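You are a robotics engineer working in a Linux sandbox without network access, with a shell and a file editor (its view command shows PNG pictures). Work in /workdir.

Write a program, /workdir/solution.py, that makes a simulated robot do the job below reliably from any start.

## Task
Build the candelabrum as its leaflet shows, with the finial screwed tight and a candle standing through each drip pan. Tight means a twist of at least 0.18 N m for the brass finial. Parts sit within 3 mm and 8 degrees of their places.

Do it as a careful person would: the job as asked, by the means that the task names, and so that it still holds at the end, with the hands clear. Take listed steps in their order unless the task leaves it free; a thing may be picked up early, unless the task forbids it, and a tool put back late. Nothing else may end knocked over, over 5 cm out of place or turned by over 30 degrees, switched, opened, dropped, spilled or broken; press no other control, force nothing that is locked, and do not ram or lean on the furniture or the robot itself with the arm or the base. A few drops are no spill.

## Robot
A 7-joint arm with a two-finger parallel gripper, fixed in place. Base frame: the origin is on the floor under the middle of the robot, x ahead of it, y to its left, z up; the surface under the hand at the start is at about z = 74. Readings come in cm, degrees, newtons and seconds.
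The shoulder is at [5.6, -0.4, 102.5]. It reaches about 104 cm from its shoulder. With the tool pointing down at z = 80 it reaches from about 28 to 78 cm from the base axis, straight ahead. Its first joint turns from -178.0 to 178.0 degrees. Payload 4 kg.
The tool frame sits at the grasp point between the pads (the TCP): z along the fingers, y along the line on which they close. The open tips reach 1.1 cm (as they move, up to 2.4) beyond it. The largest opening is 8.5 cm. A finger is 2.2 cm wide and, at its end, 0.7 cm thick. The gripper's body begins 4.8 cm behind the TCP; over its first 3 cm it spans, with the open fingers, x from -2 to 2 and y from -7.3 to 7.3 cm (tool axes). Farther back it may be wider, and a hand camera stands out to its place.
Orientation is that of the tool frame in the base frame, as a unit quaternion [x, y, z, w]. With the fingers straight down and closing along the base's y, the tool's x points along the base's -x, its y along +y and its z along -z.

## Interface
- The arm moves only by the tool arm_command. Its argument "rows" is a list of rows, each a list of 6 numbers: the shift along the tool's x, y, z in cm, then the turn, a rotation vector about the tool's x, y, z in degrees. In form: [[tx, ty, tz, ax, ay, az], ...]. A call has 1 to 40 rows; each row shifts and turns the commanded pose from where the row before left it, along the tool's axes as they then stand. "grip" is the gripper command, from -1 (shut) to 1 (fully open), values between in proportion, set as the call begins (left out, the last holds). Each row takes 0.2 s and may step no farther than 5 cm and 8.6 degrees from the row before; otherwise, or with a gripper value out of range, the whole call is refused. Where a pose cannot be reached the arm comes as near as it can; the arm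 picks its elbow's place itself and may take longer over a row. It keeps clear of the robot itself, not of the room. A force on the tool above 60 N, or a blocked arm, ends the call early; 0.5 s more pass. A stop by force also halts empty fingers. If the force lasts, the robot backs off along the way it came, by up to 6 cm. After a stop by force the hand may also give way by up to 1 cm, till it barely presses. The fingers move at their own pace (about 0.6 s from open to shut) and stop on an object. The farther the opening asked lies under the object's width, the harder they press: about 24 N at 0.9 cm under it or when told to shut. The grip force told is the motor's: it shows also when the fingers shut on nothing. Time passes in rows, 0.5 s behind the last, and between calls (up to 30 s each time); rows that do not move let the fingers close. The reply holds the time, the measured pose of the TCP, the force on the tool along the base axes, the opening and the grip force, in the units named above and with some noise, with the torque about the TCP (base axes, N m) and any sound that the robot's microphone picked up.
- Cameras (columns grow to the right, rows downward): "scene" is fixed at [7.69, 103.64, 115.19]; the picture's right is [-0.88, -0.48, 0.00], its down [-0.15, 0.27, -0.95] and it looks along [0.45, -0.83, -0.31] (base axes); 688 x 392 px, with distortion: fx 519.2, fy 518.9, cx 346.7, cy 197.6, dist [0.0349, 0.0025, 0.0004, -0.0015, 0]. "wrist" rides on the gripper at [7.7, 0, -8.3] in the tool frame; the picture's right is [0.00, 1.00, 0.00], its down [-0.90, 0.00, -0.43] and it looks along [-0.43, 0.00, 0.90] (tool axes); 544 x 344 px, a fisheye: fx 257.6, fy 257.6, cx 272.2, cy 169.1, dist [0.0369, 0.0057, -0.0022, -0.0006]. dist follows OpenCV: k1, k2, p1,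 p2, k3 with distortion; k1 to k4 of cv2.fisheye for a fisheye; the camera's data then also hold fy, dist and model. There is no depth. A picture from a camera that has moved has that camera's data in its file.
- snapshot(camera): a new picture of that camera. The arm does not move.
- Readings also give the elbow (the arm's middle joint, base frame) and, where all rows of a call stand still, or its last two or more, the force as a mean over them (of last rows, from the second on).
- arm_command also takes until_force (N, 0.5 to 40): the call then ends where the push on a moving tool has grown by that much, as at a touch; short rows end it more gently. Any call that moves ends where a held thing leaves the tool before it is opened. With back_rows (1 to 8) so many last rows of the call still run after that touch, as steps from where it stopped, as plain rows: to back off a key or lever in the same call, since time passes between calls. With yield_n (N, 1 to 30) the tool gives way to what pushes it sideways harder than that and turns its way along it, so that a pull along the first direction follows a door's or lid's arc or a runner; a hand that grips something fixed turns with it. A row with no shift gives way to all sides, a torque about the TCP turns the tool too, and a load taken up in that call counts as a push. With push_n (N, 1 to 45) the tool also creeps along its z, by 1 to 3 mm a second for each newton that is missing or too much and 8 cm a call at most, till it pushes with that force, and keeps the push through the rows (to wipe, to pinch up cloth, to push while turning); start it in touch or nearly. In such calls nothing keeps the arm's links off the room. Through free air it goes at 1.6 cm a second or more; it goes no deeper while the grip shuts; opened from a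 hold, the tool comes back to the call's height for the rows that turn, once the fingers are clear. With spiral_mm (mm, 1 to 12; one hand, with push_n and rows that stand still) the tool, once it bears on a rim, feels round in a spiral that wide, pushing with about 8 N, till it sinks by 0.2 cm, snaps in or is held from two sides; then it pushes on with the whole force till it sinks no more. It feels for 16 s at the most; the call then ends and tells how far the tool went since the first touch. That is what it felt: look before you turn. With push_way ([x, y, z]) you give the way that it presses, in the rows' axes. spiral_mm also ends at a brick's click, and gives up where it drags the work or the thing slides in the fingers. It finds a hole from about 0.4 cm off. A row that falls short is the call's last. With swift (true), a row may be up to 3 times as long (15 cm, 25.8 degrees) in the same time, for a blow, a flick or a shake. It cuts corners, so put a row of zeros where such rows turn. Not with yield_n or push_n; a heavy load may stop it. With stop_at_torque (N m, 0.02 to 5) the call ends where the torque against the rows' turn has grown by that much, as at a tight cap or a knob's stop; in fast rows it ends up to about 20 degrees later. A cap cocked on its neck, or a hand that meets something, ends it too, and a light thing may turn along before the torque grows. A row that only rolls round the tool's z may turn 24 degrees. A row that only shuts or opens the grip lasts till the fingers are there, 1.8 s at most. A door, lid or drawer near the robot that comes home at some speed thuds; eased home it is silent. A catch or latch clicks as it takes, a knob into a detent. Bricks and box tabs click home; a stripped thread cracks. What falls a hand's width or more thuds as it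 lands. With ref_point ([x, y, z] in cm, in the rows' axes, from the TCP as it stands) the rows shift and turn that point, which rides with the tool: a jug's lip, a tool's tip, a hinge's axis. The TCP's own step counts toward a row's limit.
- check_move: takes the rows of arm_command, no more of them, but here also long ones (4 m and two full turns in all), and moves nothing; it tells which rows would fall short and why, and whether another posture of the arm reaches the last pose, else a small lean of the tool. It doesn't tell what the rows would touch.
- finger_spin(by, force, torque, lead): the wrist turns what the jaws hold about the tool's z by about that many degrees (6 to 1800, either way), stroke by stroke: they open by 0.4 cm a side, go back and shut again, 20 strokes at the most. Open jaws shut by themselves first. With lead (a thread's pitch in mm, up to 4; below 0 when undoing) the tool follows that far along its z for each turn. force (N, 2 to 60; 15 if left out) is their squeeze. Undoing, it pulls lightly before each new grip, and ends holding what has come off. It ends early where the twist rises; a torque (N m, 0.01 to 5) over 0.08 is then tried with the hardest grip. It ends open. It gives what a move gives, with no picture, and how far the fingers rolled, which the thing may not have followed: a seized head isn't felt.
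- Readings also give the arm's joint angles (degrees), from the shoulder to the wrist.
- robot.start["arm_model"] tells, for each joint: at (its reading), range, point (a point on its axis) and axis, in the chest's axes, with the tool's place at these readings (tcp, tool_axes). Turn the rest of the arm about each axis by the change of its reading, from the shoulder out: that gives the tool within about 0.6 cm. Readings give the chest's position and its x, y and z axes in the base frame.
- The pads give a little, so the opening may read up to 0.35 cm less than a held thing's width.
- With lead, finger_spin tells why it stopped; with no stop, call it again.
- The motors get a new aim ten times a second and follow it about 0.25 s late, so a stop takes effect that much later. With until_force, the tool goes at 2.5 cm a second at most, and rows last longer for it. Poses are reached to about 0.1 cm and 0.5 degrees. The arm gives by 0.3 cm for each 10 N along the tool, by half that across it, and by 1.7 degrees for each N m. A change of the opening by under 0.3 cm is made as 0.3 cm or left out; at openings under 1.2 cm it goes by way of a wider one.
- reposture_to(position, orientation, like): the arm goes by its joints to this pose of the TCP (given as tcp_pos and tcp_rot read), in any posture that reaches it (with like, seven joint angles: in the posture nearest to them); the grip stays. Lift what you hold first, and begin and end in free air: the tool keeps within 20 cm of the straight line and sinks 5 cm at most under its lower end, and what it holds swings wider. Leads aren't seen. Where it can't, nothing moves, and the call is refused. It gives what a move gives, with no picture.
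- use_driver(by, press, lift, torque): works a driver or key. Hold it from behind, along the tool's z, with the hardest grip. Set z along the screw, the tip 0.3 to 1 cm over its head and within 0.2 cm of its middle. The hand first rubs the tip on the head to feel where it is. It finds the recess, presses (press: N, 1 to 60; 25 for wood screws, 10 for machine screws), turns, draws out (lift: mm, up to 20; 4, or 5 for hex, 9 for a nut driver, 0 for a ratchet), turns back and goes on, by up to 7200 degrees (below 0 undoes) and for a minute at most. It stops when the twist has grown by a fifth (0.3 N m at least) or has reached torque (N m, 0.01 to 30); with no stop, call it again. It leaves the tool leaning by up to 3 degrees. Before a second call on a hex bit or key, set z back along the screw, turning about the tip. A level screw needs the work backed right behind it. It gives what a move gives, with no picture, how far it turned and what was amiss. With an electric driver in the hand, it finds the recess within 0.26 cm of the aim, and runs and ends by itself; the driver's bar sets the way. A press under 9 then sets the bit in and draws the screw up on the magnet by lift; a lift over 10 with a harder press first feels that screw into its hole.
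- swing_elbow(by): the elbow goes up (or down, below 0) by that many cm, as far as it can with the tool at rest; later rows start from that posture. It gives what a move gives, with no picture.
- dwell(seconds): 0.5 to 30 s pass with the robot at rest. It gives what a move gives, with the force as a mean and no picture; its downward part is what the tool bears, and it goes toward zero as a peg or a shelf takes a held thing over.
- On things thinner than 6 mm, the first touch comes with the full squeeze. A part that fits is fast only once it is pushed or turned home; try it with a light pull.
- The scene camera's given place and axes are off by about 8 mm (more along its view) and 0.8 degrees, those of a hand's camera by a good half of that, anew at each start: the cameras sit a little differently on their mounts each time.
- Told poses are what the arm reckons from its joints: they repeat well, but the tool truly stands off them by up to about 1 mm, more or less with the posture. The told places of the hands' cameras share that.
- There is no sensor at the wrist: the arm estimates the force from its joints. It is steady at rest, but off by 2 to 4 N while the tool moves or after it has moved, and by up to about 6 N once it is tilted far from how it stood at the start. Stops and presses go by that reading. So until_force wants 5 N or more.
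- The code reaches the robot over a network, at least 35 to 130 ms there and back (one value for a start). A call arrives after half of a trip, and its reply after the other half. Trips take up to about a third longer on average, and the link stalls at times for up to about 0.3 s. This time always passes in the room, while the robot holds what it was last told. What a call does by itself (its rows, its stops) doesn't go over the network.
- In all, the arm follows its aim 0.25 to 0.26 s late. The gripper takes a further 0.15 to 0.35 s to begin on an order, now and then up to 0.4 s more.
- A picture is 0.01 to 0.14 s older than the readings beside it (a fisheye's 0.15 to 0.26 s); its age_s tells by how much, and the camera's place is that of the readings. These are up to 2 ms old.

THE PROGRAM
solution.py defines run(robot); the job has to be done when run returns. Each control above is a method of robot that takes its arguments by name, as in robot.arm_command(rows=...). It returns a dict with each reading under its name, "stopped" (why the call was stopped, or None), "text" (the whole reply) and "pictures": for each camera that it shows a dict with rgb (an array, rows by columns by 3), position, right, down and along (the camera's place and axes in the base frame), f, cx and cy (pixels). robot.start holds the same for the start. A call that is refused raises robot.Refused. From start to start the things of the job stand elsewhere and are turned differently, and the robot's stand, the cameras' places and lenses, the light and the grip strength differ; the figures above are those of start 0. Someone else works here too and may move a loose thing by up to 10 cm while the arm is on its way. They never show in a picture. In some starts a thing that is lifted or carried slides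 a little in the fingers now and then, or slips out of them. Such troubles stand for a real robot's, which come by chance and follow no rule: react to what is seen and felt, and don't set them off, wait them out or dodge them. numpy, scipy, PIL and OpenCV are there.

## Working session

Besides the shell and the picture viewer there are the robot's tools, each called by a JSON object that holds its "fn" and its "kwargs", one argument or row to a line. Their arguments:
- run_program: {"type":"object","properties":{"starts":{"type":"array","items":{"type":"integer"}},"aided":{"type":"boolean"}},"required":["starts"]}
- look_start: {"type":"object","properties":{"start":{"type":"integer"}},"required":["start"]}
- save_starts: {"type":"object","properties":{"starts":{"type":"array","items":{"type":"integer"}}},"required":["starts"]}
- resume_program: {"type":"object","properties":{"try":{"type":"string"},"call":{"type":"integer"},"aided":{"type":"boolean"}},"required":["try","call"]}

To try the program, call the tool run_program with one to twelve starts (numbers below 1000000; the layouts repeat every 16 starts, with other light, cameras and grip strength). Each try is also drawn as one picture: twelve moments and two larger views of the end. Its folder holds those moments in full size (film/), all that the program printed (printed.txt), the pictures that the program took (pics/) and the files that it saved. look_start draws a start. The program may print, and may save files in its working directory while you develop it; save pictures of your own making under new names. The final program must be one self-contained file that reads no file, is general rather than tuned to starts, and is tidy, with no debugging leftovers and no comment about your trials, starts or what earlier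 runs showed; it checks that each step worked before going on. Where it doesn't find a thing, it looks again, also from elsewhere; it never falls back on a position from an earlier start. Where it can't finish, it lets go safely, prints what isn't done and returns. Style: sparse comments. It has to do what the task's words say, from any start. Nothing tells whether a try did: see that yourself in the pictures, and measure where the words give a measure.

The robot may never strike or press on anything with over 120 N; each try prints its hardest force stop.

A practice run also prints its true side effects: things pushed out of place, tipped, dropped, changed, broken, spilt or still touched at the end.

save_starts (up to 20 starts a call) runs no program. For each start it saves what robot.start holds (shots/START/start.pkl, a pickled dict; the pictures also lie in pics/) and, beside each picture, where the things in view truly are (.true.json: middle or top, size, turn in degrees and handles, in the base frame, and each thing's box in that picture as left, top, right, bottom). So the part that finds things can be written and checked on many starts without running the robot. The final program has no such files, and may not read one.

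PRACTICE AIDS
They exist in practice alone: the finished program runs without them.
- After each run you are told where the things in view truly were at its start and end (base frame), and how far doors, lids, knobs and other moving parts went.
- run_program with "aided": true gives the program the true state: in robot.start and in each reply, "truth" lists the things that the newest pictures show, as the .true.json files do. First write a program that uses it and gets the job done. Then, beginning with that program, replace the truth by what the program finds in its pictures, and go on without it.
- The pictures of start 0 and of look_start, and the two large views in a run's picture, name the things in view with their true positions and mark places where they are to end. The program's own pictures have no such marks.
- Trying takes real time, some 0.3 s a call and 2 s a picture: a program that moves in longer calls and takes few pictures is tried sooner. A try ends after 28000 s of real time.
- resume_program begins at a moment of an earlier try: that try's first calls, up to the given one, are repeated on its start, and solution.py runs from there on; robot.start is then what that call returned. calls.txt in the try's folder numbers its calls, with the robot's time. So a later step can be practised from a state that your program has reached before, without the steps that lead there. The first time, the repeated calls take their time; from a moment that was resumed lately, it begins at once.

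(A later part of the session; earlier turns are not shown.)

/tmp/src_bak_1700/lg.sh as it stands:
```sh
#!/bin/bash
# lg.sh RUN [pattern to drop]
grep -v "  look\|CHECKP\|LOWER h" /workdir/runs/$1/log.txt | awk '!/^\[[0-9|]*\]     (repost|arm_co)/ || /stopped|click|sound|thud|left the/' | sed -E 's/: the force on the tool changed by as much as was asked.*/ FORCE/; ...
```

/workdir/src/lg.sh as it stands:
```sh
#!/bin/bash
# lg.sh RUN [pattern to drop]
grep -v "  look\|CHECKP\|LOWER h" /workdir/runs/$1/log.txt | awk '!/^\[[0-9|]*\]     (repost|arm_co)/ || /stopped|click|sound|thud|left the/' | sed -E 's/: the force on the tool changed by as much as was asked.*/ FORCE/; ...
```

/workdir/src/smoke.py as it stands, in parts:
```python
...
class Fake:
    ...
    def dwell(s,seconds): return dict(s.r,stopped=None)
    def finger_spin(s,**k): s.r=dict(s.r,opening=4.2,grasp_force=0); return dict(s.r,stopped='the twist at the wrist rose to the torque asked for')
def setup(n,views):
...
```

{"fn": "run_program", "kwargs": {
  "starts": [16,22,25,26,27,28,29,31],
  "aided": true
}}

```text
start 16: the program ran to its end; ended at 1369 s after 681 calls; force stops 0; side effects: none; picture: runs/019_start16/film.png
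truly, at the start (base frame, cm): marble base middle [55.5, 16.6, 83.7], turned -90.0 degrees; blue glass stem middle [63.1, -18.8, 77.3], turned 125.0 degrees; brass arm hub middle [62.3, 2.8, 75.6], turned -15.0 degrees; blue glass crown middle [38.8, -17.3, 76.0], turned -26.0 degrees; brass candle arm middle [53.8, 30.6, 75.1], turned 133.0 degrees; glass drip pan middle [51.6, 0.1, 75.0], turned 146.0 degrees; short yellow candle middle [45.2, 40.7, 80.7], turned -80.0 degrees; brass candle arm middle [37.0, 51.6, 77.0], turned 159.0 degrees; glass drip pan middle [39.9, 19.1, 75.0], turned 4.0 degrees; short yellow candle middle [51.1, 41.8, 80.7], turned -80.0 degrees; brass candle arm middle [65.3, 57.5, 77.0], turned 53.0 degrees; glass drip pan middle [42.7, 10.0, 75.0], turned 31.0 degrees; short yellow candle middle [57.0, 42.8, 80.7], turned -80.0 degrees; brass candle arm middle [71.6, 39.0, 76.7], turned 104.0 degrees; glass drip pan middle [73.1, -16.1, 75.0], turned 117.0 degrees; short yellow candle middle [62.9, 43.9, 80.7], turned -80.0 degrees
truly, at the end (base frame, cm): marble base middle [55.5, 16.6, 83.7], turned -90.0 degrees; blue glass stem middle [55.6, 16.6, 81.7], turned -177.0 degrees; brass arm hub middle [55.5, 16.6, 86.6], turned 1.0 degrees; blue glass crown middle [55.6, 16.6, 90.2], turned 46.0 degrees; brass candle arm middle [49.0, 16.5, 88.7], turned -179.0 degrees; glass drip pan middle [65.8, 16.8, 91.9], turned 136.0 degrees; short yellow candle middle [55.6, 6.2, 94.9], turned -134.0 degrees; brass candle arm middle [55.4, 23.1, 88.7], turned 91.0 degrees; glass drip pan middle [55.4, 27.0, 91.9], turned 34.0 degrees; short yellow candle middle [55.4, 27.0, 94.9], turned -84.0 degrees; brass candle arm middle [62.0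, 16.7, 88.7], turned 1.0 degrees; glass drip pan middle [55.6, 6.3, 91.9], turned 7.0 degrees; short yellow candle middle [65.8, 16.7, 95.0], turned -119.0 degrees; brass candle arm middle [55.6, 10.1, 88.7], turned -89.0 degrees; glass drip pan middle [45.2, 16.6, 91.9], turned 114.0 degrees; short yellow candle middle [45.1, 16.6, 95.0], turned -41.0 degrees
riders 16 troubles 1 cpu 145 rss 365

start 22: the program ran to its end; ended at 1180 s after 619 calls; force stops 0; side effects: none; picture: runs/019_start22/film.png
truly, at the start (base frame, cm): marble base middle [15.2, -50.1, 83.7], turned -91.0 degrees; blue glass stem middle [-1.4, -37.0, 77.3], turned -169.0 degrees; brass arm hub middle [15.2, -38.4, 75.6], turned 166.0 degrees; blue glass crown middle [3.1, -46.1, 76.0], turned -8.0 degrees; brass candle arm middle [25.4, -40.9, 75.1], turned -55.0 degrees; glass drip pan middle [0.8, -55.2, 75.0], turned -62.0 degrees; short yellow candle middle [43.4, -37.2, 80.7], turned -178.0 degrees; brass candle arm middle [31.0, -57.9, 75.1], turned -28.0 degrees; glass drip pan middle [-14.3, -32.9, 75.0], turned 7.0 degrees; short yellow candle middle [43.7, -43.2, 80.7], turned -178.0 degrees; brass candle arm middle [54.1, -40.9, 77.5], turned 146.0 degrees; glass drip pan middle [-14.7, -48.9, 75.0], turned 111.0 degrees; short yellow candle middle [43.9, -49.1, 80.7], turned -178.0 degrees; brass candle arm middle [53.3, -58.1, 77.3], turned 58.0 degrees; glass drip pan middle [-16.1, -65.0, 75.0], turned 39.0 degrees; short yellow candle middle [44.1, -55.1, 80.7], turned -178.0 degrees
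truly, at the end (base frame, cm): marble base middle [15.2, -50.1, 83.7], turned -91.0 degrees; blue glass stem middle [15.2, -50.1, 81.7], turned -136.0 degrees; brass arm hub middle [15.2, -50.0, 86.6], turned 178.0 degrees; blue glass crown middle [15.2, -50.1, 90.2], turned -24.0 degrees; brass candle arm middle [15.4, -43.5, 88.7], turned 88.0 degrees; glass drip pan middle [14.9, -60.3, 91.9], turned -17.0 degrees; short yellow candle middle [15.6, -39.7, 95.0], turned 172.0 degrees; brass candle arm middle [15.0, -56.6, 88.7], turned -92.0 degrees; glass drip pan middle [4.9, -49.8, 91.9], turned 59.0 degrees; short yellow candle middle [14.9, -60.4, 94.9], turned 144.0 degrees; brass candle arm middle [8.7, -49.8, 88.7], turned 178.0 degrees; glass drip pan middle [25.6, -50.3, 91.9], turned 159.0 degrees; short yellow candle middle [4.8, -49.7, 95.0], turned 107.0 degrees; brass candle arm middle [21.8, -50.2, 88.7], turned -2.0 degrees; glass drip pan middle [15.6, -39.8, 91.9], turned 61.0 degrees; short yellow candle middle [25.7, -50.4, 95.0], turned -160.0 degrees
riders 16 troubles 0 cpu 142 rss 305

start 25: the program ran to its end; ended at 1888 s after 924 calls; force stops 0; side effects: none; picture: runs/019_start25/film.png
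truly, at the start (base frame, cm): marble base middle [67.7, 24.4, 83.7], turned 169.0 degrees; blue glass stem middle [53.2, 27.0, 77.3], turned 138.0 degrees; brass arm hub middle [54.4, 7.1, 75.6], turned -131.0 degrees; blue glass crown middle [70.9, -15.8, 76.0], turned 7.0 degrees; brass candle arm middle [33.5, 55.4, 75.1], turned 120.0 degrees; glass drip pan middle [40.3, 21.9, 75.0], turned -121.0 degrees; short yellow candle middle [41.8, 43.0, 80.7], turned -98.0 degrees; brass candle arm middle [60.8, 50.1, 75.9], turned 76.0 degrees; glass drip pan middle [35.2, 5.4, 75.0], turned -103.0 degrees; short yellow candle middle [47.8, 42.2, 80.7], turned -98.0 degrees; brass candle arm middle [80.8, 57.7, 76.7], turned 143.0 degrees; glass drip pan middle [81.7, 4.2, 75.0], turned 78.0 degrees; short yellow candle middle [53.7, 41.4, 80.7], turned -98.0 degrees; brass candle arm middle [68.8, 41.7, 75.1], turned 173.0 degrees; glass drip pan middle [60.4, -13.7, 75.0], turned -109.0 degrees; short yellow candle middle [59.7, 40.5, 80.7], turned -98.0 degrees
truly, at the end (base frame, cm): marble base middle [67.7, 24.4, 83.7], turned 169.0 degrees; blue glass stem middle [67.7, 24.5, 81.7], turned 94.0 degrees; brass arm hub middle [67.7, 24.4, 86.6], turned -12.0 degrees; blue glass crown middle [67.7, 24.4, 90.2], turned 52.0 degrees; brass candle arm middle [66.3, 18.0, 88.7], turned -102.0 degrees; glass drip pan middle [57.7, 26.6, 91.9], turned -81.0 degrees; short yellow candle middle [69.9, 34.5, 94.9], turned -109.0 degrees; brass candle arm middle [61.3, 25.8, 88.7], turned 168.0 degrees; glass drip pan middle [69.8, 34.5, 91.9], turned -12.0 degrees; short yellow candle middle [57.5, 26.5, 95.0], turned -111.0 degrees; brass candle arm middle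 [69.1, 30.8, 88.7], turned 78.0 degrees; glass drip pan middle [77.9, 22.3, 91.9], turned 91.0 degrees; short yellow candle middle [65.6, 14.2, 94.9], turned -146.0 degrees; brass candle arm middle [74.1, 23.1, 88.7], turned -12.0 degrees; glass drip pan middle [65.6, 14.3, 91.9], turned -89.0 degrees; short yellow candle middle [77.9, 22.3, 95.0], turned -79.0 degrees
riders 16 troubles 6 cpu 193 rss 449

start 26: the program ran to its end; ended at 1513 s after 803 calls; force stops 0; side effects: none; picture: runs/019_start26/film.png
truly, at the start (base frame, cm): marble base middle [60.0, -11.9, 83.7], turned 175.0 degrees; blue glass stem middle [41.0, 3.4, 77.3], turned 96.0 degrees; brass arm hub middle [66.6, 7.9, 75.6], turned -166.0 degrees; blue glass crown middle [64.4, -27.7, 76.0], turned 111.0 degrees; brass candle arm middle [56.9, 12.9, 76.7], turned -112.0 degrees; glass drip pan middle [41.7, -5.0, 75.0], turned -77.0 degrees; short yellow candle middle [52.2, 22.9, 80.7], turned -92.0 degrees; brass candle arm middle [54.5, 30.9, 75.9], turned -44.0 degrees; glass drip pan middle [40.0, -19.6, 75.0], turned -65.0 degrees; short yellow candle middle [58.2, 22.7, 80.7], turned -92.0 degrees; brass candle arm middle [41.1, 32.6, 76.7], turned 136.0 degrees; glass drip pan middle [76.3, -33.8, 75.0], turned 18.0 degrees; short yellow candle middle [64.2, 22.5, 80.7], turned -92.0 degrees; brass candle arm middle [70.7, 33.2, 77.5], turned -23.0 degrees; glass drip pan middle [54.7, -41.4, 75.0], turned 12.0 degrees; short yellow candle middle [70.2, 22.3, 80.7], turned -92.0 degrees
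truly, at the end (base frame, cm): marble base middle [60.0, -11.9, 83.7], turned 175.0 degrees; blue glass stem middle [60.0, -11.8, 81.7], turned 44.0 degrees; brass arm hub middle [60.0, -11.9, 86.6], turned 176.0 degrees; blue glass crown middle [60.1, -11.9, 90.2], turned 150.0 degrees; brass candle arm middle [66.5, -12.3, 88.7], turned -4.0 degrees; glass drip pan middle [60.7, -1.5, 91.9], turned -40.0 degrees; short yellow candle middle [49.7, -11.1, 95.0], turned -124.0 degrees; brass candle arm middle [53.5, -11.4, 88.7], turned 176.0 degrees; glass drip pan middle [49.8, -11.2, 91.9], turned -49.0 degrees; short yellow candle middle [60.7, -1.4, 95.0], turned -143.0 degrees; brass candle arm middle [60.5, -5.3, 88.7], turned 86.0 degrees; glass drip pan middle [70.4, -12.6, 91.9], turned 47.0 degrees; short yellow candle middle [70.4, -12.6, 95.0], turned -125.0 degrees; brass candle arm middle [59.6, -18.4, 88.7], turned -94.0 degrees; glass drip pan middle [59.4, -22.2, 91.9], turned 26.0 degrees; short yellow candle middle [59.4, -22.3, 94.9], turned -162.0 degrees
riders 16 troubles 2 cpu 150 rss 320

start 27: the program ran to its end; ended at 1272 s after 665 calls; force stops 0; side effects: none; picture: runs/019_start27/film.png
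truly, at the start (base frame, cm): marble base middle [68.8, -13.7, 83.7], turned 174.0 degrees; blue glass stem middle [39.4, -9.4, 77.3], turned -71.0 degrees; brass arm hub middle [56.4, -26.5, 75.6], turned 165.0 degrees; blue glass crown middle [64.8, -43.0, 76.0], turned -147.0 degrees; brass candle arm middle [55.9, -1.0, 76.7], turned -11.0 degrees; glass drip pan middle [43.5, -19.0, 75.0], turned -135.0 degrees; short yellow candle middle [56.4, 7.6, 80.7], turned -96.0 degrees; brass candle arm middle [68.9, 13.8, 77.5], turned -132.0 degrees; glass drip pan middle [81.2, -46.9, 75.0], turned 62.0 degrees; short yellow candle middle [62.4, 7.0, 80.7], turned -96.0 degrees; brass candle arm middle [40.4, 11.9, 75.1], turned -11.0 degrees; glass drip pan middle [41.7, -48.3, 75.0], turned 145.0 degrees; short yellow candle middle [68.3, 6.3, 80.7], turned -96.0 degrees; brass candle arm middle [79.3, 18.0, 77.0], turned 60.0 degrees; glass drip pan middle [53.1, -40.6, 75.0], turned 88.0 degrees; short yellow candle middle [74.3, 5.7, 80.7], turned -96.0 degrees
truly, at the end (base frame, cm): marble base middle [68.8, -13.7, 83.7], turned 174.0 degrees; blue glass stem middle [68.8, -13.6, 81.7], turned -101.0 degrees; brass arm hub middle [68.9, -13.6, 86.6], turned 85.0 degrees; blue glass crown middle [68.9, -13.6, 90.2], turned -83.0 degrees; brass candle arm middle [68.3, -20.1, 88.7], turned -95.0 degrees; glass drip pan middle [69.8, -3.4, 91.9], turned -114.0 degrees; short yellow candle middle [58.5, -12.5, 95.0], turned -133.0 degrees; brass candle arm middle [62.4, -13.0, 88.7], turned 175.0 degrees; glass drip pan middle [79.0, -14.5, 91.9], turned 59.0 degrees; short yellow candle middle [67.9, -24.0, 94.9], turned -118.0 degrees; brass candle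 arm middle [69.5, -7.1, 88.7], turned 85.0 degrees; glass drip pan middle [67.9, -23.9, 91.9], turned -179.0 degrees; short yellow candle middle [79.2, -14.6, 95.0], turned -43.0 degrees; brass candle arm middle [75.4, -14.2, 88.7], turned -5.0 degrees; glass drip pan middle [58.5, -12.6, 91.9], turned 109.0 degrees; short yellow candle middle [69.8, -3.2, 95.0], turned -97.0 degrees
riders 16 troubles 0 cpu 122 rss 305

start 28: the program ran to its end; ended at 1444 s after 784 calls; force stops 0; side effects: none; picture: runs/019_start28/film.png
truly, at the start (base frame, cm): marble base middle [64.4, -28.3, 83.7], turned -80.0 degrees; blue glass stem middle [60.3, -54.0, 77.3], turned 139.0 degrees; brass arm hub middle [50.0, -35.3, 75.6], turned 20.0 degrees; blue glass crown middle [37.4, -54.3, 76.0], turned -94.0 degrees; brass candle arm middle [47.7, 4.8, 77.0], turned 118.0 degrees; glass drip pan middle [34.5, -62.9, 75.0], turned 31.0 degrees; short yellow candle middle [51.2, -6.1, 80.7], turned -88.0 degrees; brass candle arm middle [45.4, -20.0, 76.7], turned 52.0 degrees; glass drip pan middle [45.9, -61.3, 75.0], turned 114.0 degrees; short yellow candle middle [57.2, -5.9, 80.7], turned -88.0 degrees; brass candle arm middle [62.8, 6.2, 78.5], turned -88.0 degrees; glass drip pan middle [81.1, -60.9, 75.0], turned -1.0 degrees; short yellow candle middle [63.2, -5.7, 80.7], turned -88.0 degrees; brass candle arm middle [76.5, 10.4, 75.1], turned -148.0 degrees; glass drip pan middle [56.0, -64.3, 75.0], turned 77.0 degrees; short yellow candle middle [69.2, -5.6, 80.7], turned -88.0 degrees
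truly, at the end (base frame, cm): marble base middle [64.4, -28.3, 83.7], turned -80.0 degrees; blue glass stem middle [64.4, -28.3, 81.7], turned -179.0 degrees; brass arm hub middle [64.5, -28.3, 86.6], turned -80.0 degrees; blue glass crown middle [64.4, -28.3, 90.2], turned -123.0 degrees; brass candle arm middle [63.3, -21.9, 88.7], turned 100.0 degrees; glass drip pan middle [62.7, -18.1, 91.9], turned 57.0 degrees; short yellow candle middle [54.2, -30.1, 94.9], turned -127.0 degrees; brass candle arm middle [70.9, -27.1, 88.7], turned 10.0 degrees; glass drip pan middle [54.3, -30.1, 91.9], turned 178.0 degrees; short yellow candle middle [62.6, -18.0, 95.0], turned -72.0 degrees; brass candle arm middle [58.0, -29.4, 88.7], turned -170.0 degrees; glass drip pan middle [66.4, -38.5, 91.9], turned 73.0 degrees; short yellow candle middle [66.3, -38.5, 95.0], turned -116.0 degrees; brass candle arm middle [65.6, -34.7, 88.7], turned -80.0 degrees; glass drip pan middle [74.6, -26.4, 91.9], turned 127.0 degrees; short yellow candle middle [74.8, -26.5, 94.9], turned -36.0 degrees
riders 16 troubles 4 cpu 138 rss 308

start 29: the program ran to its end; ended at 1634 s after 798 calls; force stops 0; side effects: none; picture: runs/019_start29/film.png
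truly, at the start (base frame, cm): marble base middle [43.6, 6.1, 83.7], turned -173.0 degrees; blue glass stem middle [58.3, 13.7, 77.3], turned -104.0 degrees; brass arm hub middle [71.3, 15.9, 75.6], turned -75.0 degrees; blue glass crown middle [75.2, -21.5, 76.0], turned -17.0 degrees; brass candle arm middle [69.9, 29.8, 75.1], turned -76.0 degrees; glass drip pan middle [44.5, -17.6, 75.0], turned 94.0 degrees; short yellow candle middle [53.3, 40.9, 80.7], turned -98.0 degrees; brass candle arm middle [56.4, 48.2, 75.9], turned -21.0 degrees; glass drip pan middle [46.2, -7.5, 75.0], turned 82.0 degrees; short yellow candle middle [59.2, 40.1, 80.7], turned -98.0 degrees; brass candle arm middle [45.5, 41.5, 76.7], turned -76.0 degrees; glass drip pan middle [56.6, -23.4, 75.0], turned 170.0 degrees; short yellow candle middle [65.1, 39.2, 80.7], turned -98.0 degrees; brass candle arm middle [78.1, 41.8, 76.2], turned 167.0 degrees; glass drip pan middle [67.2, -2.7, 75.0], turned 90.0 degrees; short yellow candle middle [71.1, 38.3, 80.7], turned -98.0 degrees
truly, at the end (base frame, cm): marble base middle [43.6, 6.1, 83.7], turned -173.0 degrees; blue glass stem middle [43.5, 6.1, 81.7], turned -113.0 degrees; brass arm hub middle [43.6, 6.0, 86.6], turned -83.0 degrees; blue glass crown middle [43.6, 6.1, 90.2], turned 57.0 degrees; brass candle arm middle [37.1, 5.3, 88.7], turned -173.0 degrees; glass drip pan middle [53.8, 7.3, 91.9], turned 131.0 degrees; short yellow candle middle [33.2, 4.8, 94.9], turned -131.0 degrees; brass candle arm middle [44.3, -0.4, 88.7], turned -83.0 degrees; glass drip pan middle [33.3, 4.9, 91.9], turned 143.0 degrees; short yellow candle middle [44.8, -4.2, 95.0], turned -105.0 degrees; brass candle arm middle [42.8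, 12.5, 88.7], turned 97.0 degrees; glass drip pan middle [44.7, -4.2, 91.9], turned 160.0 degrees; short yellow candle middle [42.3, 16.4, 95.0], turned -62.0 degrees; brass candle arm middle [50.1, 6.8, 88.7], turned 7.0 degrees; glass drip pan middle [42.3, 16.3, 91.9], turned 152.0 degrees; short yellow candle middle [53.9, 7.3, 94.9], turned -158.0 degrees
riders 16 troubles 2 cpu 201 rss 769

start 31: the program ran to its end; ended at 1294 s after 663 calls; force stops 0; side effects: none; picture: runs/019_start31/film.png
truly, at the start (base frame, cm): marble base middle [55.1, -14.5, 83.7], turned -118.0 degrees; blue glass stem middle [50.3, -39.5, 77.3], turned -78.0 degrees; brass arm hub middle [35.0, -35.3, 75.6], turned 135.0 degrees; blue glass crown middle [72.1, -11.3, 76.0], turned -90.0 degrees; brass candle arm middle [44.4, 13.2, 76.7], turned -84.0 degrees; glass drip pan middle [63.7, -41.4, 75.0], turned -170.0 degrees; short yellow candle middle [50.2, 20.7, 80.7], turned -95.0 degrees; brass candle arm middle [41.6, 41.1, 76.7], turned -90.0 degrees; glass drip pan middle [52.1, -29.0, 75.0], turned -78.0 degrees; short yellow candle middle [56.2, 20.2, 80.7], turned -95.0 degrees; brass candle arm middle [64.7, 12.3, 75.3], turned -65.0 degrees; glass drip pan middle [69.9, -28.6, 75.0], turned -109.0 degrees; short yellow candle middle [62.2, 19.7, 80.7], turned -95.0 degrees; brass candle arm middle [78.9, 34.0, 75.1], turned 125.0 degrees; glass drip pan middle [28.0, -12.6, 75.0], turned 127.0 degrees; short yellow candle middle [68.1, 19.2, 80.7], turned -95.0 degrees
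truly, at the end (base frame, cm): marble base middle [55.1, -14.5, 83.7], turned -118.0 degrees; blue glass stem middle [55.1, -14.6, 81.7], turned -68.0 degrees; brass arm hub middle [55.1, -14.6, 86.6], turned 154.0 degrees; blue glass crown middle [55.1, -14.5, 90.2], turned -123.0 degrees; brass candle arm middle [52.3, -20.4, 88.7], turned -116.0 degrees; glass drip pan middle [64.3, -19.0, 91.9], turned -163.0 degrees; short yellow candle middle [45.6, -10.1, 95.0], turned -164.0 degrees; brass candle arm middle [57.9, -8.7, 88.7], turned 64.0 degrees; glass drip pan middle [45.7, -10.2, 91.9], turned -23.0 degrees; short yellow candle middle [50.7, -23.9, 95.0], turned -139.0 degrees; brass candle arm middle [61.0, -17.4, 88.7], turned -26.0 degrees; glass drip pan middle [59.6, -5.2, 91.9], turned -46.0 degrees; short yellow candle middle [59.6, -5.1, 94.9], turned -106.0 degrees; brass candle arm middle [49.2, -11.8, 88.7], turned 154.0 degrees; glass drip pan middle [50.7, -23.8, 91.9], turned -161.0 degrees; short yellow candle middle [64.4, -19.0, 95.0], turned -150.0 degrees
riders 16 troubles 0 cpu 137 rss 363
```

```bash
cd /workdir/src; cp -r /workdir/src /tmp/src_bak_019; for s in 16 22 25 26 27 28 29 31; do echo "== $s"; W=190 ./lg.sh 019_start$s | grep "TROUBLE\|GONE\|COAX\|SLID\|NOT SEAT\|DRAG\|CLEAR\|REFUSED\|SURVEY\|ASTRAY\|lacking \['\|DONE\|SPARE\|thud\|crack" | grep -v "nothing has been\|0|[0-9]*\] SURVEY 0"; done
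```

```text
== 16
[52|16] GONE [array([ 63.03, -18.77, 77.9 ])]
[52|16] TROUBLE something is no longer where it was [array([ 63.03, -18.77, 77.9 ])]
[162|54] PLAN SPARE arm at [52.4 34.39 75.41] tilt 87 cost 5.6 (pick lean -28 roll 0, o1.6, b11) -> park [27.5 42.92 74.61] tilt 85
[350|92] REFUSED reposture_to it found no way there; nothing moved
[350|92] REFUSED reposture_to it found no way there; nothing moved
[554|122] held q 0.69 SLID d [-0.19 0.05 0.05] [ 0.03 -0.88 0.03] tilt 2.2 true 2 [0.09 0.14 0.07]
[655|132] held q 0.68 SLID d [-0.45 0.03 0.28] [ 0.06 -0.32 -0.02] tilt 2.2 true 2 [0.03 0.34 0.42]
[663|133] held q 0.65 SLID d [-0.32 0.04 0.09] [ 0.01 -4.26 0.02] tilt 4.0 true 2 [0.17 0.45 0.22]
[679|145] DONE
== 22
[536|123] held q 0.59 SLID d [-0.42 -0.02 0.16] [ 0.05 -5.31 0.06] tilt 5.5 true 3 [ 0.62 -0.2 0.22]
[558|124] held q 0.59 SLID d [-0.2 0.03 0.06] [ 0.05 -1.1 0.05] tilt 3.0 true 4 [ 0.04 -0.17 0.18]
[619|142] DONE
== 25
[110|28] PLAN SPARE arm at [65.03 40.62 75.34] tilt 85 cost 5.3 (pick lean -16 roll -0, o1.6, b5) -> park [46.09 3.3 74.61] tilt 85
[126|29] TROUBLE the hand was stopped on its way: stopped in row 3: the held thing left the tool; the commanded pose is now the measured one []
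[138|44] PLAN SPARE arm at [63.19 53.24 76.23] tilt 86 cost 5.6 (pick lean 16 roll -0, o0.9, b5) -> park [54.15 1.14 74.61] tilt 85
[169|52] PLAN SPARE arm at [64.71 40.8 75.49] tilt 83 cost 5.4 (pick lean 17 roll -0, o1.6, b5) -> park [41.71 -8.42 74.61] tilt 85
[184|53] TROUBLE the fingers missed the arm [array([64.72, 40.79, 75.51])]
[268|74] PLAN SPARE arm at [65.37 40.16 75.54] tilt 84 cost 4.9 (pick lean 16 roll -0, o1.6, b5) -> park [46.33 5.66 74.61] tilt 85
[281|75] TROUBLE the fingers missed the arm [array([65.33, 40.16, 75.51])]
[294|77] NOT SEATED arm
[294|77] ASTRAY arm lacking 1
[294|78] NOT SEATED arm
[294|78] ASTRAY arm lacking 1
[305|86] PLAN SPARE arm at [65.52 39.95 75.42] tilt 84 cost 5.1 (pick lean -16 roll 0, o1.6, b5) -> park [46.33 5.66 74.61] tilt 85
[316|87] GONE [array([59.67, 40.47, 81.19])]
[316|87] TROUBLE something is no longer where it was [array([59.67, 40.47, 81.19])]
[329|92] PLAN SPARE arm at [65.5 39.93 75.53] tilt 85 cost 7.5 (pick lean 15 roll 0, o1.6, b5) -> park [46.33 5.66 74.61] tilt 85
[341|93] TROUBLE the fingers missed the arm [array([65.49, 39.91, 75.51])]
[354|95] NOT SEATED arm
[354|96] ASTRAY arm lacking 1
[354|97] NOT SEATED arm
[354|97] ASTRAY arm lacking 1
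[365|106] PLAN SPARE arm at [65.52 39.77 75.52] tilt 85 cost 7.6 (pick lean -15 roll -0, o1.6, b5) -> park [46.33 5.66 74.61] tilt 85
[379|107] TROUBLE the fingers missed the arm [array([65.49, 39.83, 75.51])]
[392|109] NOT SEATED arm
[392|110] ASTRAY arm lacking 1
[392|110] NOT SEATED arm
[392|111] ASTRAY arm lacking 1
[403|119] PLAN SPARE arm at [65.7 39.58 75.46] tilt 84 cost 8.9 (pick lean 39 roll -0, o0.9, b5) -> park [46.33 5.66 74.61] tilt 85
[866|175] held q 0.83 SLID d [ 0.12 0.02 -0.22] [-0.14 -1.42 0.02] tilt 1.6 true 2 [-0.04 0.08 -0.2 ]
[874|175] held q 0.72 SLID d [ 0.05 0.03 -0.18] [-0.11 -3.01 -0.09] tilt 1.5 true 3 [ 0.08 -0. -0.12]
[924|193] DONE
== 26
[71|16] COAXED rock h -0.08
[152|45] PLAN SPARE arm at [56.02 27.25 76.21] tilt 86 cost 4.6 (pick lean -5 roll 0, o0.9, b5) -> park [41.62 19.51 74.61] tilt 85
[238|60] held q 0.80 SLID d [-0.11 0.06 -0.01] [ 0.1 -3.86 -6.75] tilt 4.0 true 4 [0.03 0.01 0.01]
[241|61] held q 0.78 SLID d [-0.13 0.06 0.02] [ 0.11 -4.34 -7.05] tilt 0.6 true 1 [ 0.11 -0.06 0.13]
[249|64] held q 0.74 SLID d [-0.12 0.05 -0.02] [ 0.21 -4.5 -6.86] tilt 0.4 true 1 [ 0.14 -0.13 0.17]
[301|72] TROUBLE the hand was stopped on its way: stopped in row 3: the held thing left the tool; the commanded pose is now the measured one []
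[397|88] REFUSED reposture_to it found no way there; nothing moved
[399|88] REFUSED reposture_to it found no way there; nothing moved
[399|88] REFUSED reposture_to it found no way there; nothing moved
[407|89] GONE [array([ 54.74, -41.25, 75.19])]
[407|89] TROUBLE something is no longer where it was [array([ 54.74, -41.25, 75.19])]
[574|110] held q 0.54 SLID d [-0.06 0.05 -0.31] [ 0. -2.49 0.03] tilt 4.3 true 2 [-0.05 -0.16 0.11]
[577|112] held q 0.57 SLID d [-0.09 0.04 -0.26] [-0. -2.72 0.06] tilt 2.2 true 2 [-0.16 -0.16 0.16]
[584|113] held q 0.54 SLID d [-0.13 0.04 -0.39] [-0.02 0.39 0. ] tilt 1.5 true 1 [-0.08 -0.25 0.05]
[800|150] DONE
== 27
[191|43] REFUSED reposture_to it found no way there; nothing moved
[240|55] held q 0.72 SLID d [-0.03 0.01 -0.02] [-1.69 1.71 -2.85] tilt 1.4 true 2 [0.02 0.18 0.22]
[269|59] COAXED rock h -0.06
[460|84] held q 0.63 SLID d [0.08 0.02 0.04] [ 0.01 -3.73 -0.05] tilt 4.5 true 2 [0.09 0.03 0.09]
[463|86] held q 0.65 SLID d [0.08 0.02 0.04] [ 0. -3.56 0.04] tilt 2.0 true 4 [ 0.08 -0.05 0.1 ]
[626|105] held q 0.71 SLID d [-0.29 -0. 0.14] [0.26 1.54 0.02] tilt 2.6 true 2 [0.07 0.15 0.24]
[629|106] held q 0.67 SLID d [-0.31 0. 0.16] [0.21 1.64 0.01] tilt 2.2 true 2 [0.11 0.19 0.29]
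[635|107] held q 0.61 SLID d [-0.21 0.03 -0.03] [ 0.07 -4.26 0.05] tilt 5.8 true 2 [0.11 0.43 0.01]
[640|108] held q 0.75 SLID d [-0.2 0.01 0.06] [0.25 1.06 0.03] tilt 6.0 true 6 [0.09 0.13 0.19]
[648|109] held q 0.61 SLID d [-0.14 0.02 -0.09] [ 0.09 -4.71 0.04] tilt 5.7 true 2 [ 0.15 0.37 -0.04]
[664|122] DONE
== 28
[126|28] held q 0.78 SLID d [ 0.25 0.01 -0.38] [-0.19 -0.92 0.63] tilt 0.8 true 1 [-0.09 -0.11 0.07]
[129|30] held q 0.74 SLID d [ 0.24 0.01 -0.37] [-0.18 -1.06 0.51] tilt 0.4 true 1 [-0.08 -0.12 0.13]
[138|32] held q 0.57 SLID d [ 0.21 -0.01 -0.35] [-0.15 -1.37 0.26] tilt 0.8 true 1 [-0.07 -0.15 0.24]
[193|39] held q 0.80 SLID d [0. 0.01 0.07] [-0.04 2.77 3.44] tilt 2.7 true 3 [-0.14 -0.08 0.09]
[196|41] held q 0.84 SLID d [-0. 0.01 0.08] [-0.04 2.86 3.48] tilt 0.4 true 1 [-0.13 -0.13 0.12]
[204|43] held q 0.77 SLID d [-0.05 -0. 0.1 ] [0.07 2.58 5.06] tilt 0.4 true 1 [-0.04 -0.16 0.17]
[275|51] COAXED grope h -0.05
[363|63] TROUBLE the hand was stopped on its way: stopped in row 8: the held thing left the tool; the commanded pose is now the measured one []
[397|69] held q 0.61 SLID d [ 0.11 0.02 -0.17] [-0.01 -4.99 0.01] tilt 4.9 
[400|70] held q 0.61 SLID d [ 0.21 0.01 -0.31] [ 0.01 -5.35 0.01] tilt 0.6 
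[435|73] held q 0.59 SLID d [-0.25 -0. 0.15] [-0.02 4.19 -0.05] tilt 2.4 
[452|75] GONE [array([ 34.93, -62.18, 75.19])]
[452|75] TROUBLE something is no longer where it was [array([ 34.93, -62.18, 75.19])]
[555|92] held q 0.81 SLID d [ 0.11 -0.01 -0.1 ] [ 0.01 -3.54 -0.01] tilt 3.2 true 3 [-0.08 -0.06 -0.02]
[559|98] DRAG drip pan [ 81.19 -60.67 75.2 ] [ 78.54 -62.01 78.21] lean 60 [-2.83 -2.83 0. ]
[568|98] TROUBLE the drip pan lay too tight to be grasped [array([ 78.37, -63.5 , 75.2 ])]
[582|105] DRAG drip pan [ 81.74 -60.06 75.2 ] [ 81.67 -57.15 78.21] lean 60 [-1.53 -3.7 0. ]
[591|106] TROUBLE the drip pan lay too tight to be grasped [array([ 80.21, -63.76, 75.2 ])]
[635|111] held q 0.70 SLID d [0.04 0.01 0.01] [-0.03 3.62 0.05] tilt 5.9 true 2 [-0.12 -0.04 0.08]
[784|138] DONE
== 29
[108|40] PLAN SPARE arm at [74.14 41.76 77.2 ] tilt 39 cost 9.8 (pick lean -48 roll 47, o0.9, b5) -> park [67.17 17.49 76.28] tilt 20
[124|41] REFUSED reposture_to it found no way there; nothing moved
[125|41] REFUSED reposture_to it found no way there; nothing moved
[154|64] PLAN SPARE arm at [59.28 45.54 76.27] tilt 84 cost 4.8 (pick lean 1 roll -0, o0.9, b5) -> park [50.7 28.16 74.61] tilt 85
[170|65] repost {} t361 [53.8 44.53 99.52] F [ 2.3 -2.3 -0.7] M [ 0.09 0.22 -0.04] o 0.0 g 33.4 the held thing left the tool; the commanded pose is now the measured one heard: thud|stopped: 
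[170|65] TROUBLE the arm was stopped on its way: the held thing left the tool; the commanded pose is now the measured one []
[182|66] GONE [array([59.19, 40.09, 81.23])]
[182|84] PLAN SPARE arm at [64.46 47.92 76.25] tilt 87 cost 4.9 (pick lean 12 roll -0, o1.6, b5) -> park [50.94 25.8 74.61] tilt 85
[280|109] held q 0.71 SLID d [-0.03 -0.01 -0. ] [-1.13 3.84 0.9 ] tilt 4.1 true 0 [ 0.01 -0.06 0. ]
[339|125] REFUSED reposture_to it found no way there; nothing moved
[340|125] REFUSED reposture_to it found no way there; nothing moved
[380|131] COAXED grope h -0.03
[415|135] held q 0.63 SLID d [ 0.12 -0.02 -0.16] [ 0.01 1.97 -0.03] tilt 2.3 true 0 [ 0.08 -0. -0.1 ]
[477|140] COAXED grope h 0.59
[546|153] held q 0.66 SLID d [ 0.15 -0.03 -0.29] [ 0.05 -0.84 -0.07] tilt 0.8 true 1 [-0.19 -0.24 -0.07]
[549|154] held q 0.65 SLID d [ 0.19 -0.03 -0.35] [ 0.03 -0.61 -0.04] tilt 2.1 true 3 [-0.22 -0.31 -0.14]
[556|155] held q 0.66 SLID d [ 0.1 -0.02 -0.24] [ 0.03 -1.15 -0.04] tilt 1.6 true 3 [-0.16 -0.14 -0.04]
[589|158] held q 0.64 SLID d [ 0.01 -0.03 -0.23] [0.03 1.13 0.08] tilt 3.9 true 3 [ 0.03 -0.07 -0.1 ]
[614|160] held q 0.66 SLID d [-0.08 -0.02 -0.23] [ 0.04 -0.01 0.04] tilt 1.7 true 2 [-0.03 -0.09 -0.1 ]
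[647|166] held q 0.52 SLID d [-0.34 -0. 0.05] [ 0.01 -4.38 -0.04] tilt 6.4 true 3 [0.19 0.45 0.18]
[658|169] held q 0.61 SLID d [-0.26 -0.01 -0.02] [ 0.06 -3.69 0.02] tilt 4.6 true 3 [0.14 0.34 0.13]
[729|185] TROUBLE there is no way to grasp the candle [array([59.14, 39.68, 79.49])]
[760|188] held q 0.73 SLID d [ 0.03 -0.02 -0.23] [-0.01 -1.83 -0.05] tilt 3.9 true 4 [-0. -0.11 -0.12]
[763|189] held q 0.70 SLID d [ 0.12 -0.02 -0.28] [-0.01 -2.41 -0.07] tilt 2.4 true 2 [ 0.01 -0. -0.16]
[784|190] REFUSED reposture_to it found no way there; nothing moved
[785|190] REFUSED reposture_to it found no way there; nothing moved
[786|190] REFUSED reposture_to it found no way there; nothing moved
[787|190] REFUSED reposture_to it found no way there; nothing moved
[790|201] DONE
== 31
[106|23] held q 0.75 SLID d [-0.21 0.09 0.39] [ 0.18 2.31 -0.27] tilt 2.1 true 0 [-0.03 0.03 0.12]
[110|35] PLAN SPARE arm at [78.15 37.82 75.42] tilt 84 cost 4.9 (pick lean -20 roll 0, o1.6, b5) -> park [31.67 50.23 74.61] tilt 85
[131|36] held q 0.57 SLID d [ 0.19 -0. -0.25] [ 2.02 1.52 -0.79] tilt 87.8 true 85 [-0.06 0.22 -0. ]
[134|38] held q 0.58 SLID d [ 0.21 0.04 -0.26] [ 5.1 1.58 -1.98] tilt 87.8 true 84 [ 0.01 0.16 -0.03]
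[375|90] held q 0.62 SLID d [-0.17 0.08 0.16] [-0.03 3.24 -0.05] tilt 3.4 
[471|103] held q 0.75 SLID d [-0. 0.09 -0.03] [-0.03 -6.05 0.04] tilt 8.0 true 2 [ 0.09 -0.05 0.05]
[474|104] held q 0.69 SLID d [-0.43 0.09 -0.25] [ 0.01 -2.92 -0.04] tilt 1.4 true 8 [ 0.07 -0.11 0.25]
[481|106] held q 0.60 SLID d [-0.46 0.05 -0.26] [-0.01 -1.7 0.01] tilt 0.9 true 5 [ 0.04 -0.13 0.19]
[613|122] held q 0.71 SLID d [ 0.12 0.1 -0.25] [ 0.1 -0.26 0.02] tilt 2.2 true 2 [-0.06 0.13 -0.17]
[636|123] held q 0.64 SLID d [ 0.08 0.04 -0.28] [ 0.14 -1.39 0. ] tilt 3.1 true 3 [ 0.1 0.02 -0.2 ]
[639|124] held q 0.57 SLID d [ 0.13 0.02 -0.17] [-0.04 -2.31 0.01] tilt 3.0 true 2 [ 0.14 0.07 -0.06]
[663|137] DONE
```

```bash
cd /workdir/src; for s in 16 22 25 26 27 28 29 31; do echo "== $s"; grep "finger\|seen finial" ../runs/019_start$s/log.txt | sed -E 's/ +/ /g; s/.force.: 15, //; s/, .lead.: 1.25//; s/ F \[[^]]*\]//; s/\(q [^)]*\)$//; s/the twist at the wrist rose to the torque asked for/ASKED/' | cut -c1-230; done | head -40
```

```text
== 16
[394|97] finger {'by': 1080, 'torque': 0.28} t785 [55.58 16.58 95.53] M [ 0.03 -0.09 0.22] o 4.16 g 0.0 mean force: [-1.85, 0.64, -2.43]|fingers rolled: 960.0|strokes: 6 
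[396|97] seen finial 0.20 (q 0.65 off [ 0.02 -0.01 0.2 ] tilt 0.4) 
[397|98] finger {'by': 1080, 'torque': 0.28} t859 [55.47 16.58 95.34] M [ 0.58 -0.25 0.17] o 4.16 g 0.0 mean force: [-2.72, -2.01, -1.27]|fingers rolled: 900.0|strokes: 6 
[399|98] seen finial 0.06 (q 0.69 off [-0.02 -0.02 0.06] tilt 0.3) 
[400|98] finger {'by': 1080, 'torque': 0.28} t901 [55.52 16.58 95.35] M [ 0.27 -0.26 0.27] o 4.12 g 0.0 ASKED mean force: [-2.53, -0.13, -0.45]|fingers rolled: 328.0|strokes: 4|stopped: the twist at the wrist rose to the torque as
[401|98] finger {'by': 120, 'torque': 0.42000000000000004} t922 [55.52 16.56 95.34] M [ 0.19 -0.23 0.21] o 4.08 g 0.0 mean force: [-1.44, -0.56, -0.71]|fingers rolled: 120.0|strokes: 2 
[402|98] finger {'by': 90, 'torque': 0.28} t934 [55.52 16.57 95.37] M [ 0.03 -0.03 0.2 ] o 4.24 g 0.0 ASKED mean force: [-0.02, 0.52, -0.39]|fingers rolled: 11.0|strokes: 2|stopped: the twist at the wrist rose to the torque asked 
[404|98] seen finial -0.01 (q 0.69 off [-0.04 -0.02 -0.01] tilt 0.4) 
[404|99] seen finial -0.01 (q 0.69 off [-0.04 -0.02 -0.01] tilt 0.4) 
== 22
[337|93] finger {'by': 1080, 'torque': 0.28} t643 [ 15.15 -50.04 95.76] M [-0.16 -0.06 -0.11] o 4.16 g 0.1 mean force: [-1.23, -0.05, -0.23]|fingers rolled: 950.0|strokes: 6 
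[339|93] seen finial 0.23 (q 0.70 off [ 0.02 -0.02 0.23] tilt 0.7) 
[340|94] finger {'by': 1080, 'torque': 0.28} t704 [ 15.17 -50.04 95.71] M [-0.3 -0.21 -0.18] o 4.16 g 0.0 mean force: [-1.2, 0.1, 0.73]|fingers rolled: 720.0|strokes: 5 
[342|94] seen finial 0.09 (q 0.75 off [0.03 0. 0.09] tilt 0.4) 
[343|94] finger {'by': 1080, 'torque': 0.28} t759 [ 15.22 -50.04 95.7 ] M [-0.18 0.01 -0.15] o 4.16 g 0.1 ASKED mean force: [-0.19, -0.07, 0.83]|fingers rolled: 502.0|strokes: 5|stopped: the twist at the wrist rose to the torque a
[344|94] finger {'by': 120, 'torque': 0.42000000000000004} t772 [ 15.19 -50.06 95.7 ] M [-0.34 -0.07 -0.03] o 4.08 g 0.0 ASKED mean force: [-1.91, 0.95, 0.54]|fingers rolled: 1.0|strokes: 2|stopped: the twist at the wrist rose to 
[345|94] finger {'by': 90, 'torque': 0.28} t783 [ 15.21 -50.08 95.71] M [0.21 0.08 0.09] o 4.08 g 0.1 ASKED mean force: [-0.49, -1.08, 0.18]|fingers rolled: 1.0|strokes: 2|stopped: the twist at the wrist rose to the torque asked f
[347|94] seen finial 0.02 (q 0.67 off [0.03 0.03 0.02] tilt 0.6) 
[347|95] seen finial 0.02 (q 0.68 off [0.03 0.03 0.02] tilt 0.6) 
== 25
[184|53] TROUBLE the fingers missed the arm [array([64.72, 40.79, 75.51])]
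[281|75] TROUBLE the fingers missed the arm [array([65.33, 40.16, 75.51])]
[341|93] TROUBLE the fingers missed the arm [array([65.49, 39.91, 75.51])]
[379|107] TROUBLE the fingers missed the arm [array([65.49, 39.83, 75.51])]
[634|142] finger {'by': 1080, 'torque': 0.28} t1275 [67.66 24.32 95.75] M [-0.26 0.17 0.21] o 4.16 g 0.1 mean force: [1.2, 0.93, -0.26]|fingers rolled: 820.0|strokes: 6 
[636|143] seen finial 0.24 (q 0.61 off [0.02 0.05 0.24] tilt 0.4) 
[637|143] finger {'by': 1080, 'torque': 0.28} t1349 [67.73 24.36 95.5 ] M [-0.26 0.15 0.14] o 4.19 g 0.2 mean force: [0.59, 0.78, 1.35]|fingers rolled: 900.0|strokes: 6 
[639|143] seen finial 0.10 (q 0.58 off [-0. 0.03 0.1 ] tilt 0.5) 
[640|143] finger {'by': 1080, 'torque': 0.28} t1414 [67.68 24.35 95.36] M [-0.18 -0.06 0.13] o 4.03 g 0.0 ASKED mean force: [-0.09, 0.41, -0.74]|fingers rolled: 490.0|strokes: 6|stopped: the twist at the wrist rose to the torque a
[641|143] finger {'by': 120, 'torque': 0.42000000000000004} t1424 [67.73 24.25 95.31] M [-0.18 -0.2 0.06] o 4.12 g 0.0 mean force: [-0.79, 1.11, 0.74]|fingers rolled: 120.0|strokes: 2 
[642|143] finger {'by': 90, 'torque': 0.28} t1443 [67.64 24.29 95.34] M [ 0.02 -0.14 0.09] o 4.29 g 0.0 ASKED mean force: [-0.84, -0.57, 1.08]|fingers rolled: 18.0|strokes: 2|stopped: the twist at the wrist rose to the torque aske
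[644|143] seen finial 0.00 (q 0.60 off [-0.02 0.03 0. ] tilt 0.3) 
[644|144] seen finial 0.00 (q 0.60 off [-0.02 0.03 0. ] tilt 0.3) 
== 26
[510|100] finger {'by': 1080, 'torque': 0.28} t940 [ 60.01 -11.8 95.65] M [-0.28 -0.09 0.04] o 4.16 g 0.1 mean force: [-0.76, 1.92, -0.61]|fingers rolled: 960.0|strokes: 6 
[512|100] seen finial 0.18 (q 0.60 off [ 0.07 -0.02 0.18] tilt 0.3) 
[513|100] finger {'by': 1080, 'torque': 0.28} t1014 [ 59.97 -11.77 95.38] M [-0.29 -0.09 -0.13] o 4.07 g 0.1 mean force: [-0.17, 2.03, 0.0]|fingers rolled: 900.0|strokes: 6 
[515|100] seen finial 0.09 (q 0.70 off [ 0.03 -0. 0.09] tilt 0.5) 
[516|101] finger {'by': 1080, 'torque': 0.28} t1066 [ 59.95 -11.69 95.27] M [-0.58 -0.01 0.04] o 4.05 g 0.1 ASKED mean force: [0.95, 4.18, -0.91]|fingers rolled: 335.0|strokes: 5|stopped: the twist at the wrist rose to the torque 
```

```bash
cd /workdir/src; f() { W=175 ./lg.sh 019_start$1 | awk -F'[][|]' -v a=$2 -v b=$3 '$2>=a && $2<=b' | grep -v "sight base\|PICKED"; }; f 27 620 655; echo; f 22 520 540; echo; f 31 465 486
```

```text
[622|105] PUT candle [ 58.63 -12.76 89.55] lean 2
[626|105] held q 0.71 SLID d [-0.29 -0. 0.14] [0.26 1.54 0.02] tilt 2.6 true 2 [0.07 0.15 0.24]
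[629|106] held q 0.67 SLID d [-0.31 0. 0.16] [0.21 1.64 0.01] tilt 2.2 true 2 [0.11 0.19 0.29]
[633|107] arm_co {'rows': 23, 'until_force': 7} t1225 [ 58.41 -12.28 99.26] F [-0.5 -0.3 -0.3] M [-0.16 -0.06 0.22] o 2.08 g 36.8 stopped in row 23 FORCE
[633|107] LOWERED h -0.26
[635|107] held q 0.61 SLID d [-0.21 0.03 -0.03] [ 0.07 -4.26 0.05] tilt 5.8 true 2 [0.11 0.43 0.01]
[640|108] held q 0.75 SLID d [-0.2 0.01 0.06] [0.25 1.06 0.03] tilt 6.0 true 6 [0.09 0.13 0.19]
[646|109] arm_co {'rows': 22, 'until_force': 7} t1244 [ 58.4 -12.22 99.26] F [-0.3 -1.1 1.4] M [-0.22 -0.13 0.28] o 2.08 g 36.1 stopped in row 22 FORCE
[646|109] LOWERED h -0.18
[648|109] held q 0.61 SLID d [-0.14 0.02 -0.09] [ 0.09 -4.71 0.04] tilt 5.7 true 2 [ 0.15 0.37 -0.04]
[652|110] seen candle -0.06 (q 0.58 off [ 0. 0. -0.06] tilt 1.6) (q 0.38 off [-0.01 -0.01 0.7 ] tilt 1.9)
[652|110] SEATED candle

[521|120] PUT candle [ 25.35 -50.34 89.55] lean -2
[525|121] held q 0.64 d [-0.07 0.03 -0.12] [ 0.04 -2.19 -0.01] tilt 3.9 true 3 [ 0.05 0. -0.12]
[528|121] held q 0.71 d [-0.18 0.04 -0.04] [ 0. -1.68 0.05] tilt 1.6 true 2 [ 0.21 0.04 -0.02]
[534|122] arm_co {'rows': 23, 'until_force': 7} t1058 [ 25.91 -50.24 99.29] F [-2. -0.7 2. ] M [ 0.03 0.17 -0.11] o 2.08 g 43.1 stopped in row 23 FORCE
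[534|122] LOWERED h -0.11
[536|123] held q 0.59 SLID d [-0.42 -0.02 0.16] [ 0.05 -5.31 0.06] tilt 5.5 true 3 [ 0.62 -0.2 0.22]
[540|123] seen candle 0.01 (q 0.59 off [-0.03 -0.04 0.01] tilt 1.8) (q 0.33 off [-0.03 -0.05 0.7 ] tilt 1.9)
[540|123] SEATED candle
[540|123] PLAN candle at [ 43.59 -43.16 81.21] tilt 0 cost 0.2 (pick lean 10 roll 0, o1.6, b5) -> GOAL

[467|102] PUT drip pan [ 50.54 -23.88 91. ] lean 18
[471|103] held q 0.75 SLID d [-0. 0.09 -0.03] [-0.03 -6.05 0.04] tilt 8.0 true 2 [ 0.09 -0.05 0.05]
[474|104] held q 0.69 SLID d [-0.43 0.09 -0.25] [ 0.01 -2.92 -0.04] tilt 1.4 true 8 [ 0.07 -0.11 0.25]
[479|105] arm_co {'rows': 37, 'until_force': 7} t1026 [ 50.7 -23.8 93.52] F [-1.8 1.2 2.7] M [-0.03 -0.28 0.15] o 5.4 g 33.5 stopped in row 21 FORCE
[479|105] LOWERED h -0.18
[481|106] held q 0.60 SLID d [-0.46 0.05 -0.26] [-0.01 -1.7 0.01] tilt 0.9 true 5 [ 0.04 -0.13 0.19]
[485|106] seen drip pan -0.03 (q 0.77 off [ 0.01 0.04 -0.03] tilt 1.8) (q 0.33 off [ 0.01 -0.06 0.62] tilt 2.0)
[485|106] SEATED drip pan
[485|107] PLAN drip pan at [ 63.67 -41.45 75.19] tilt 0 cost 1.6 (pick lean 30 roll -0, o1.6, b5) -> GOAL
```

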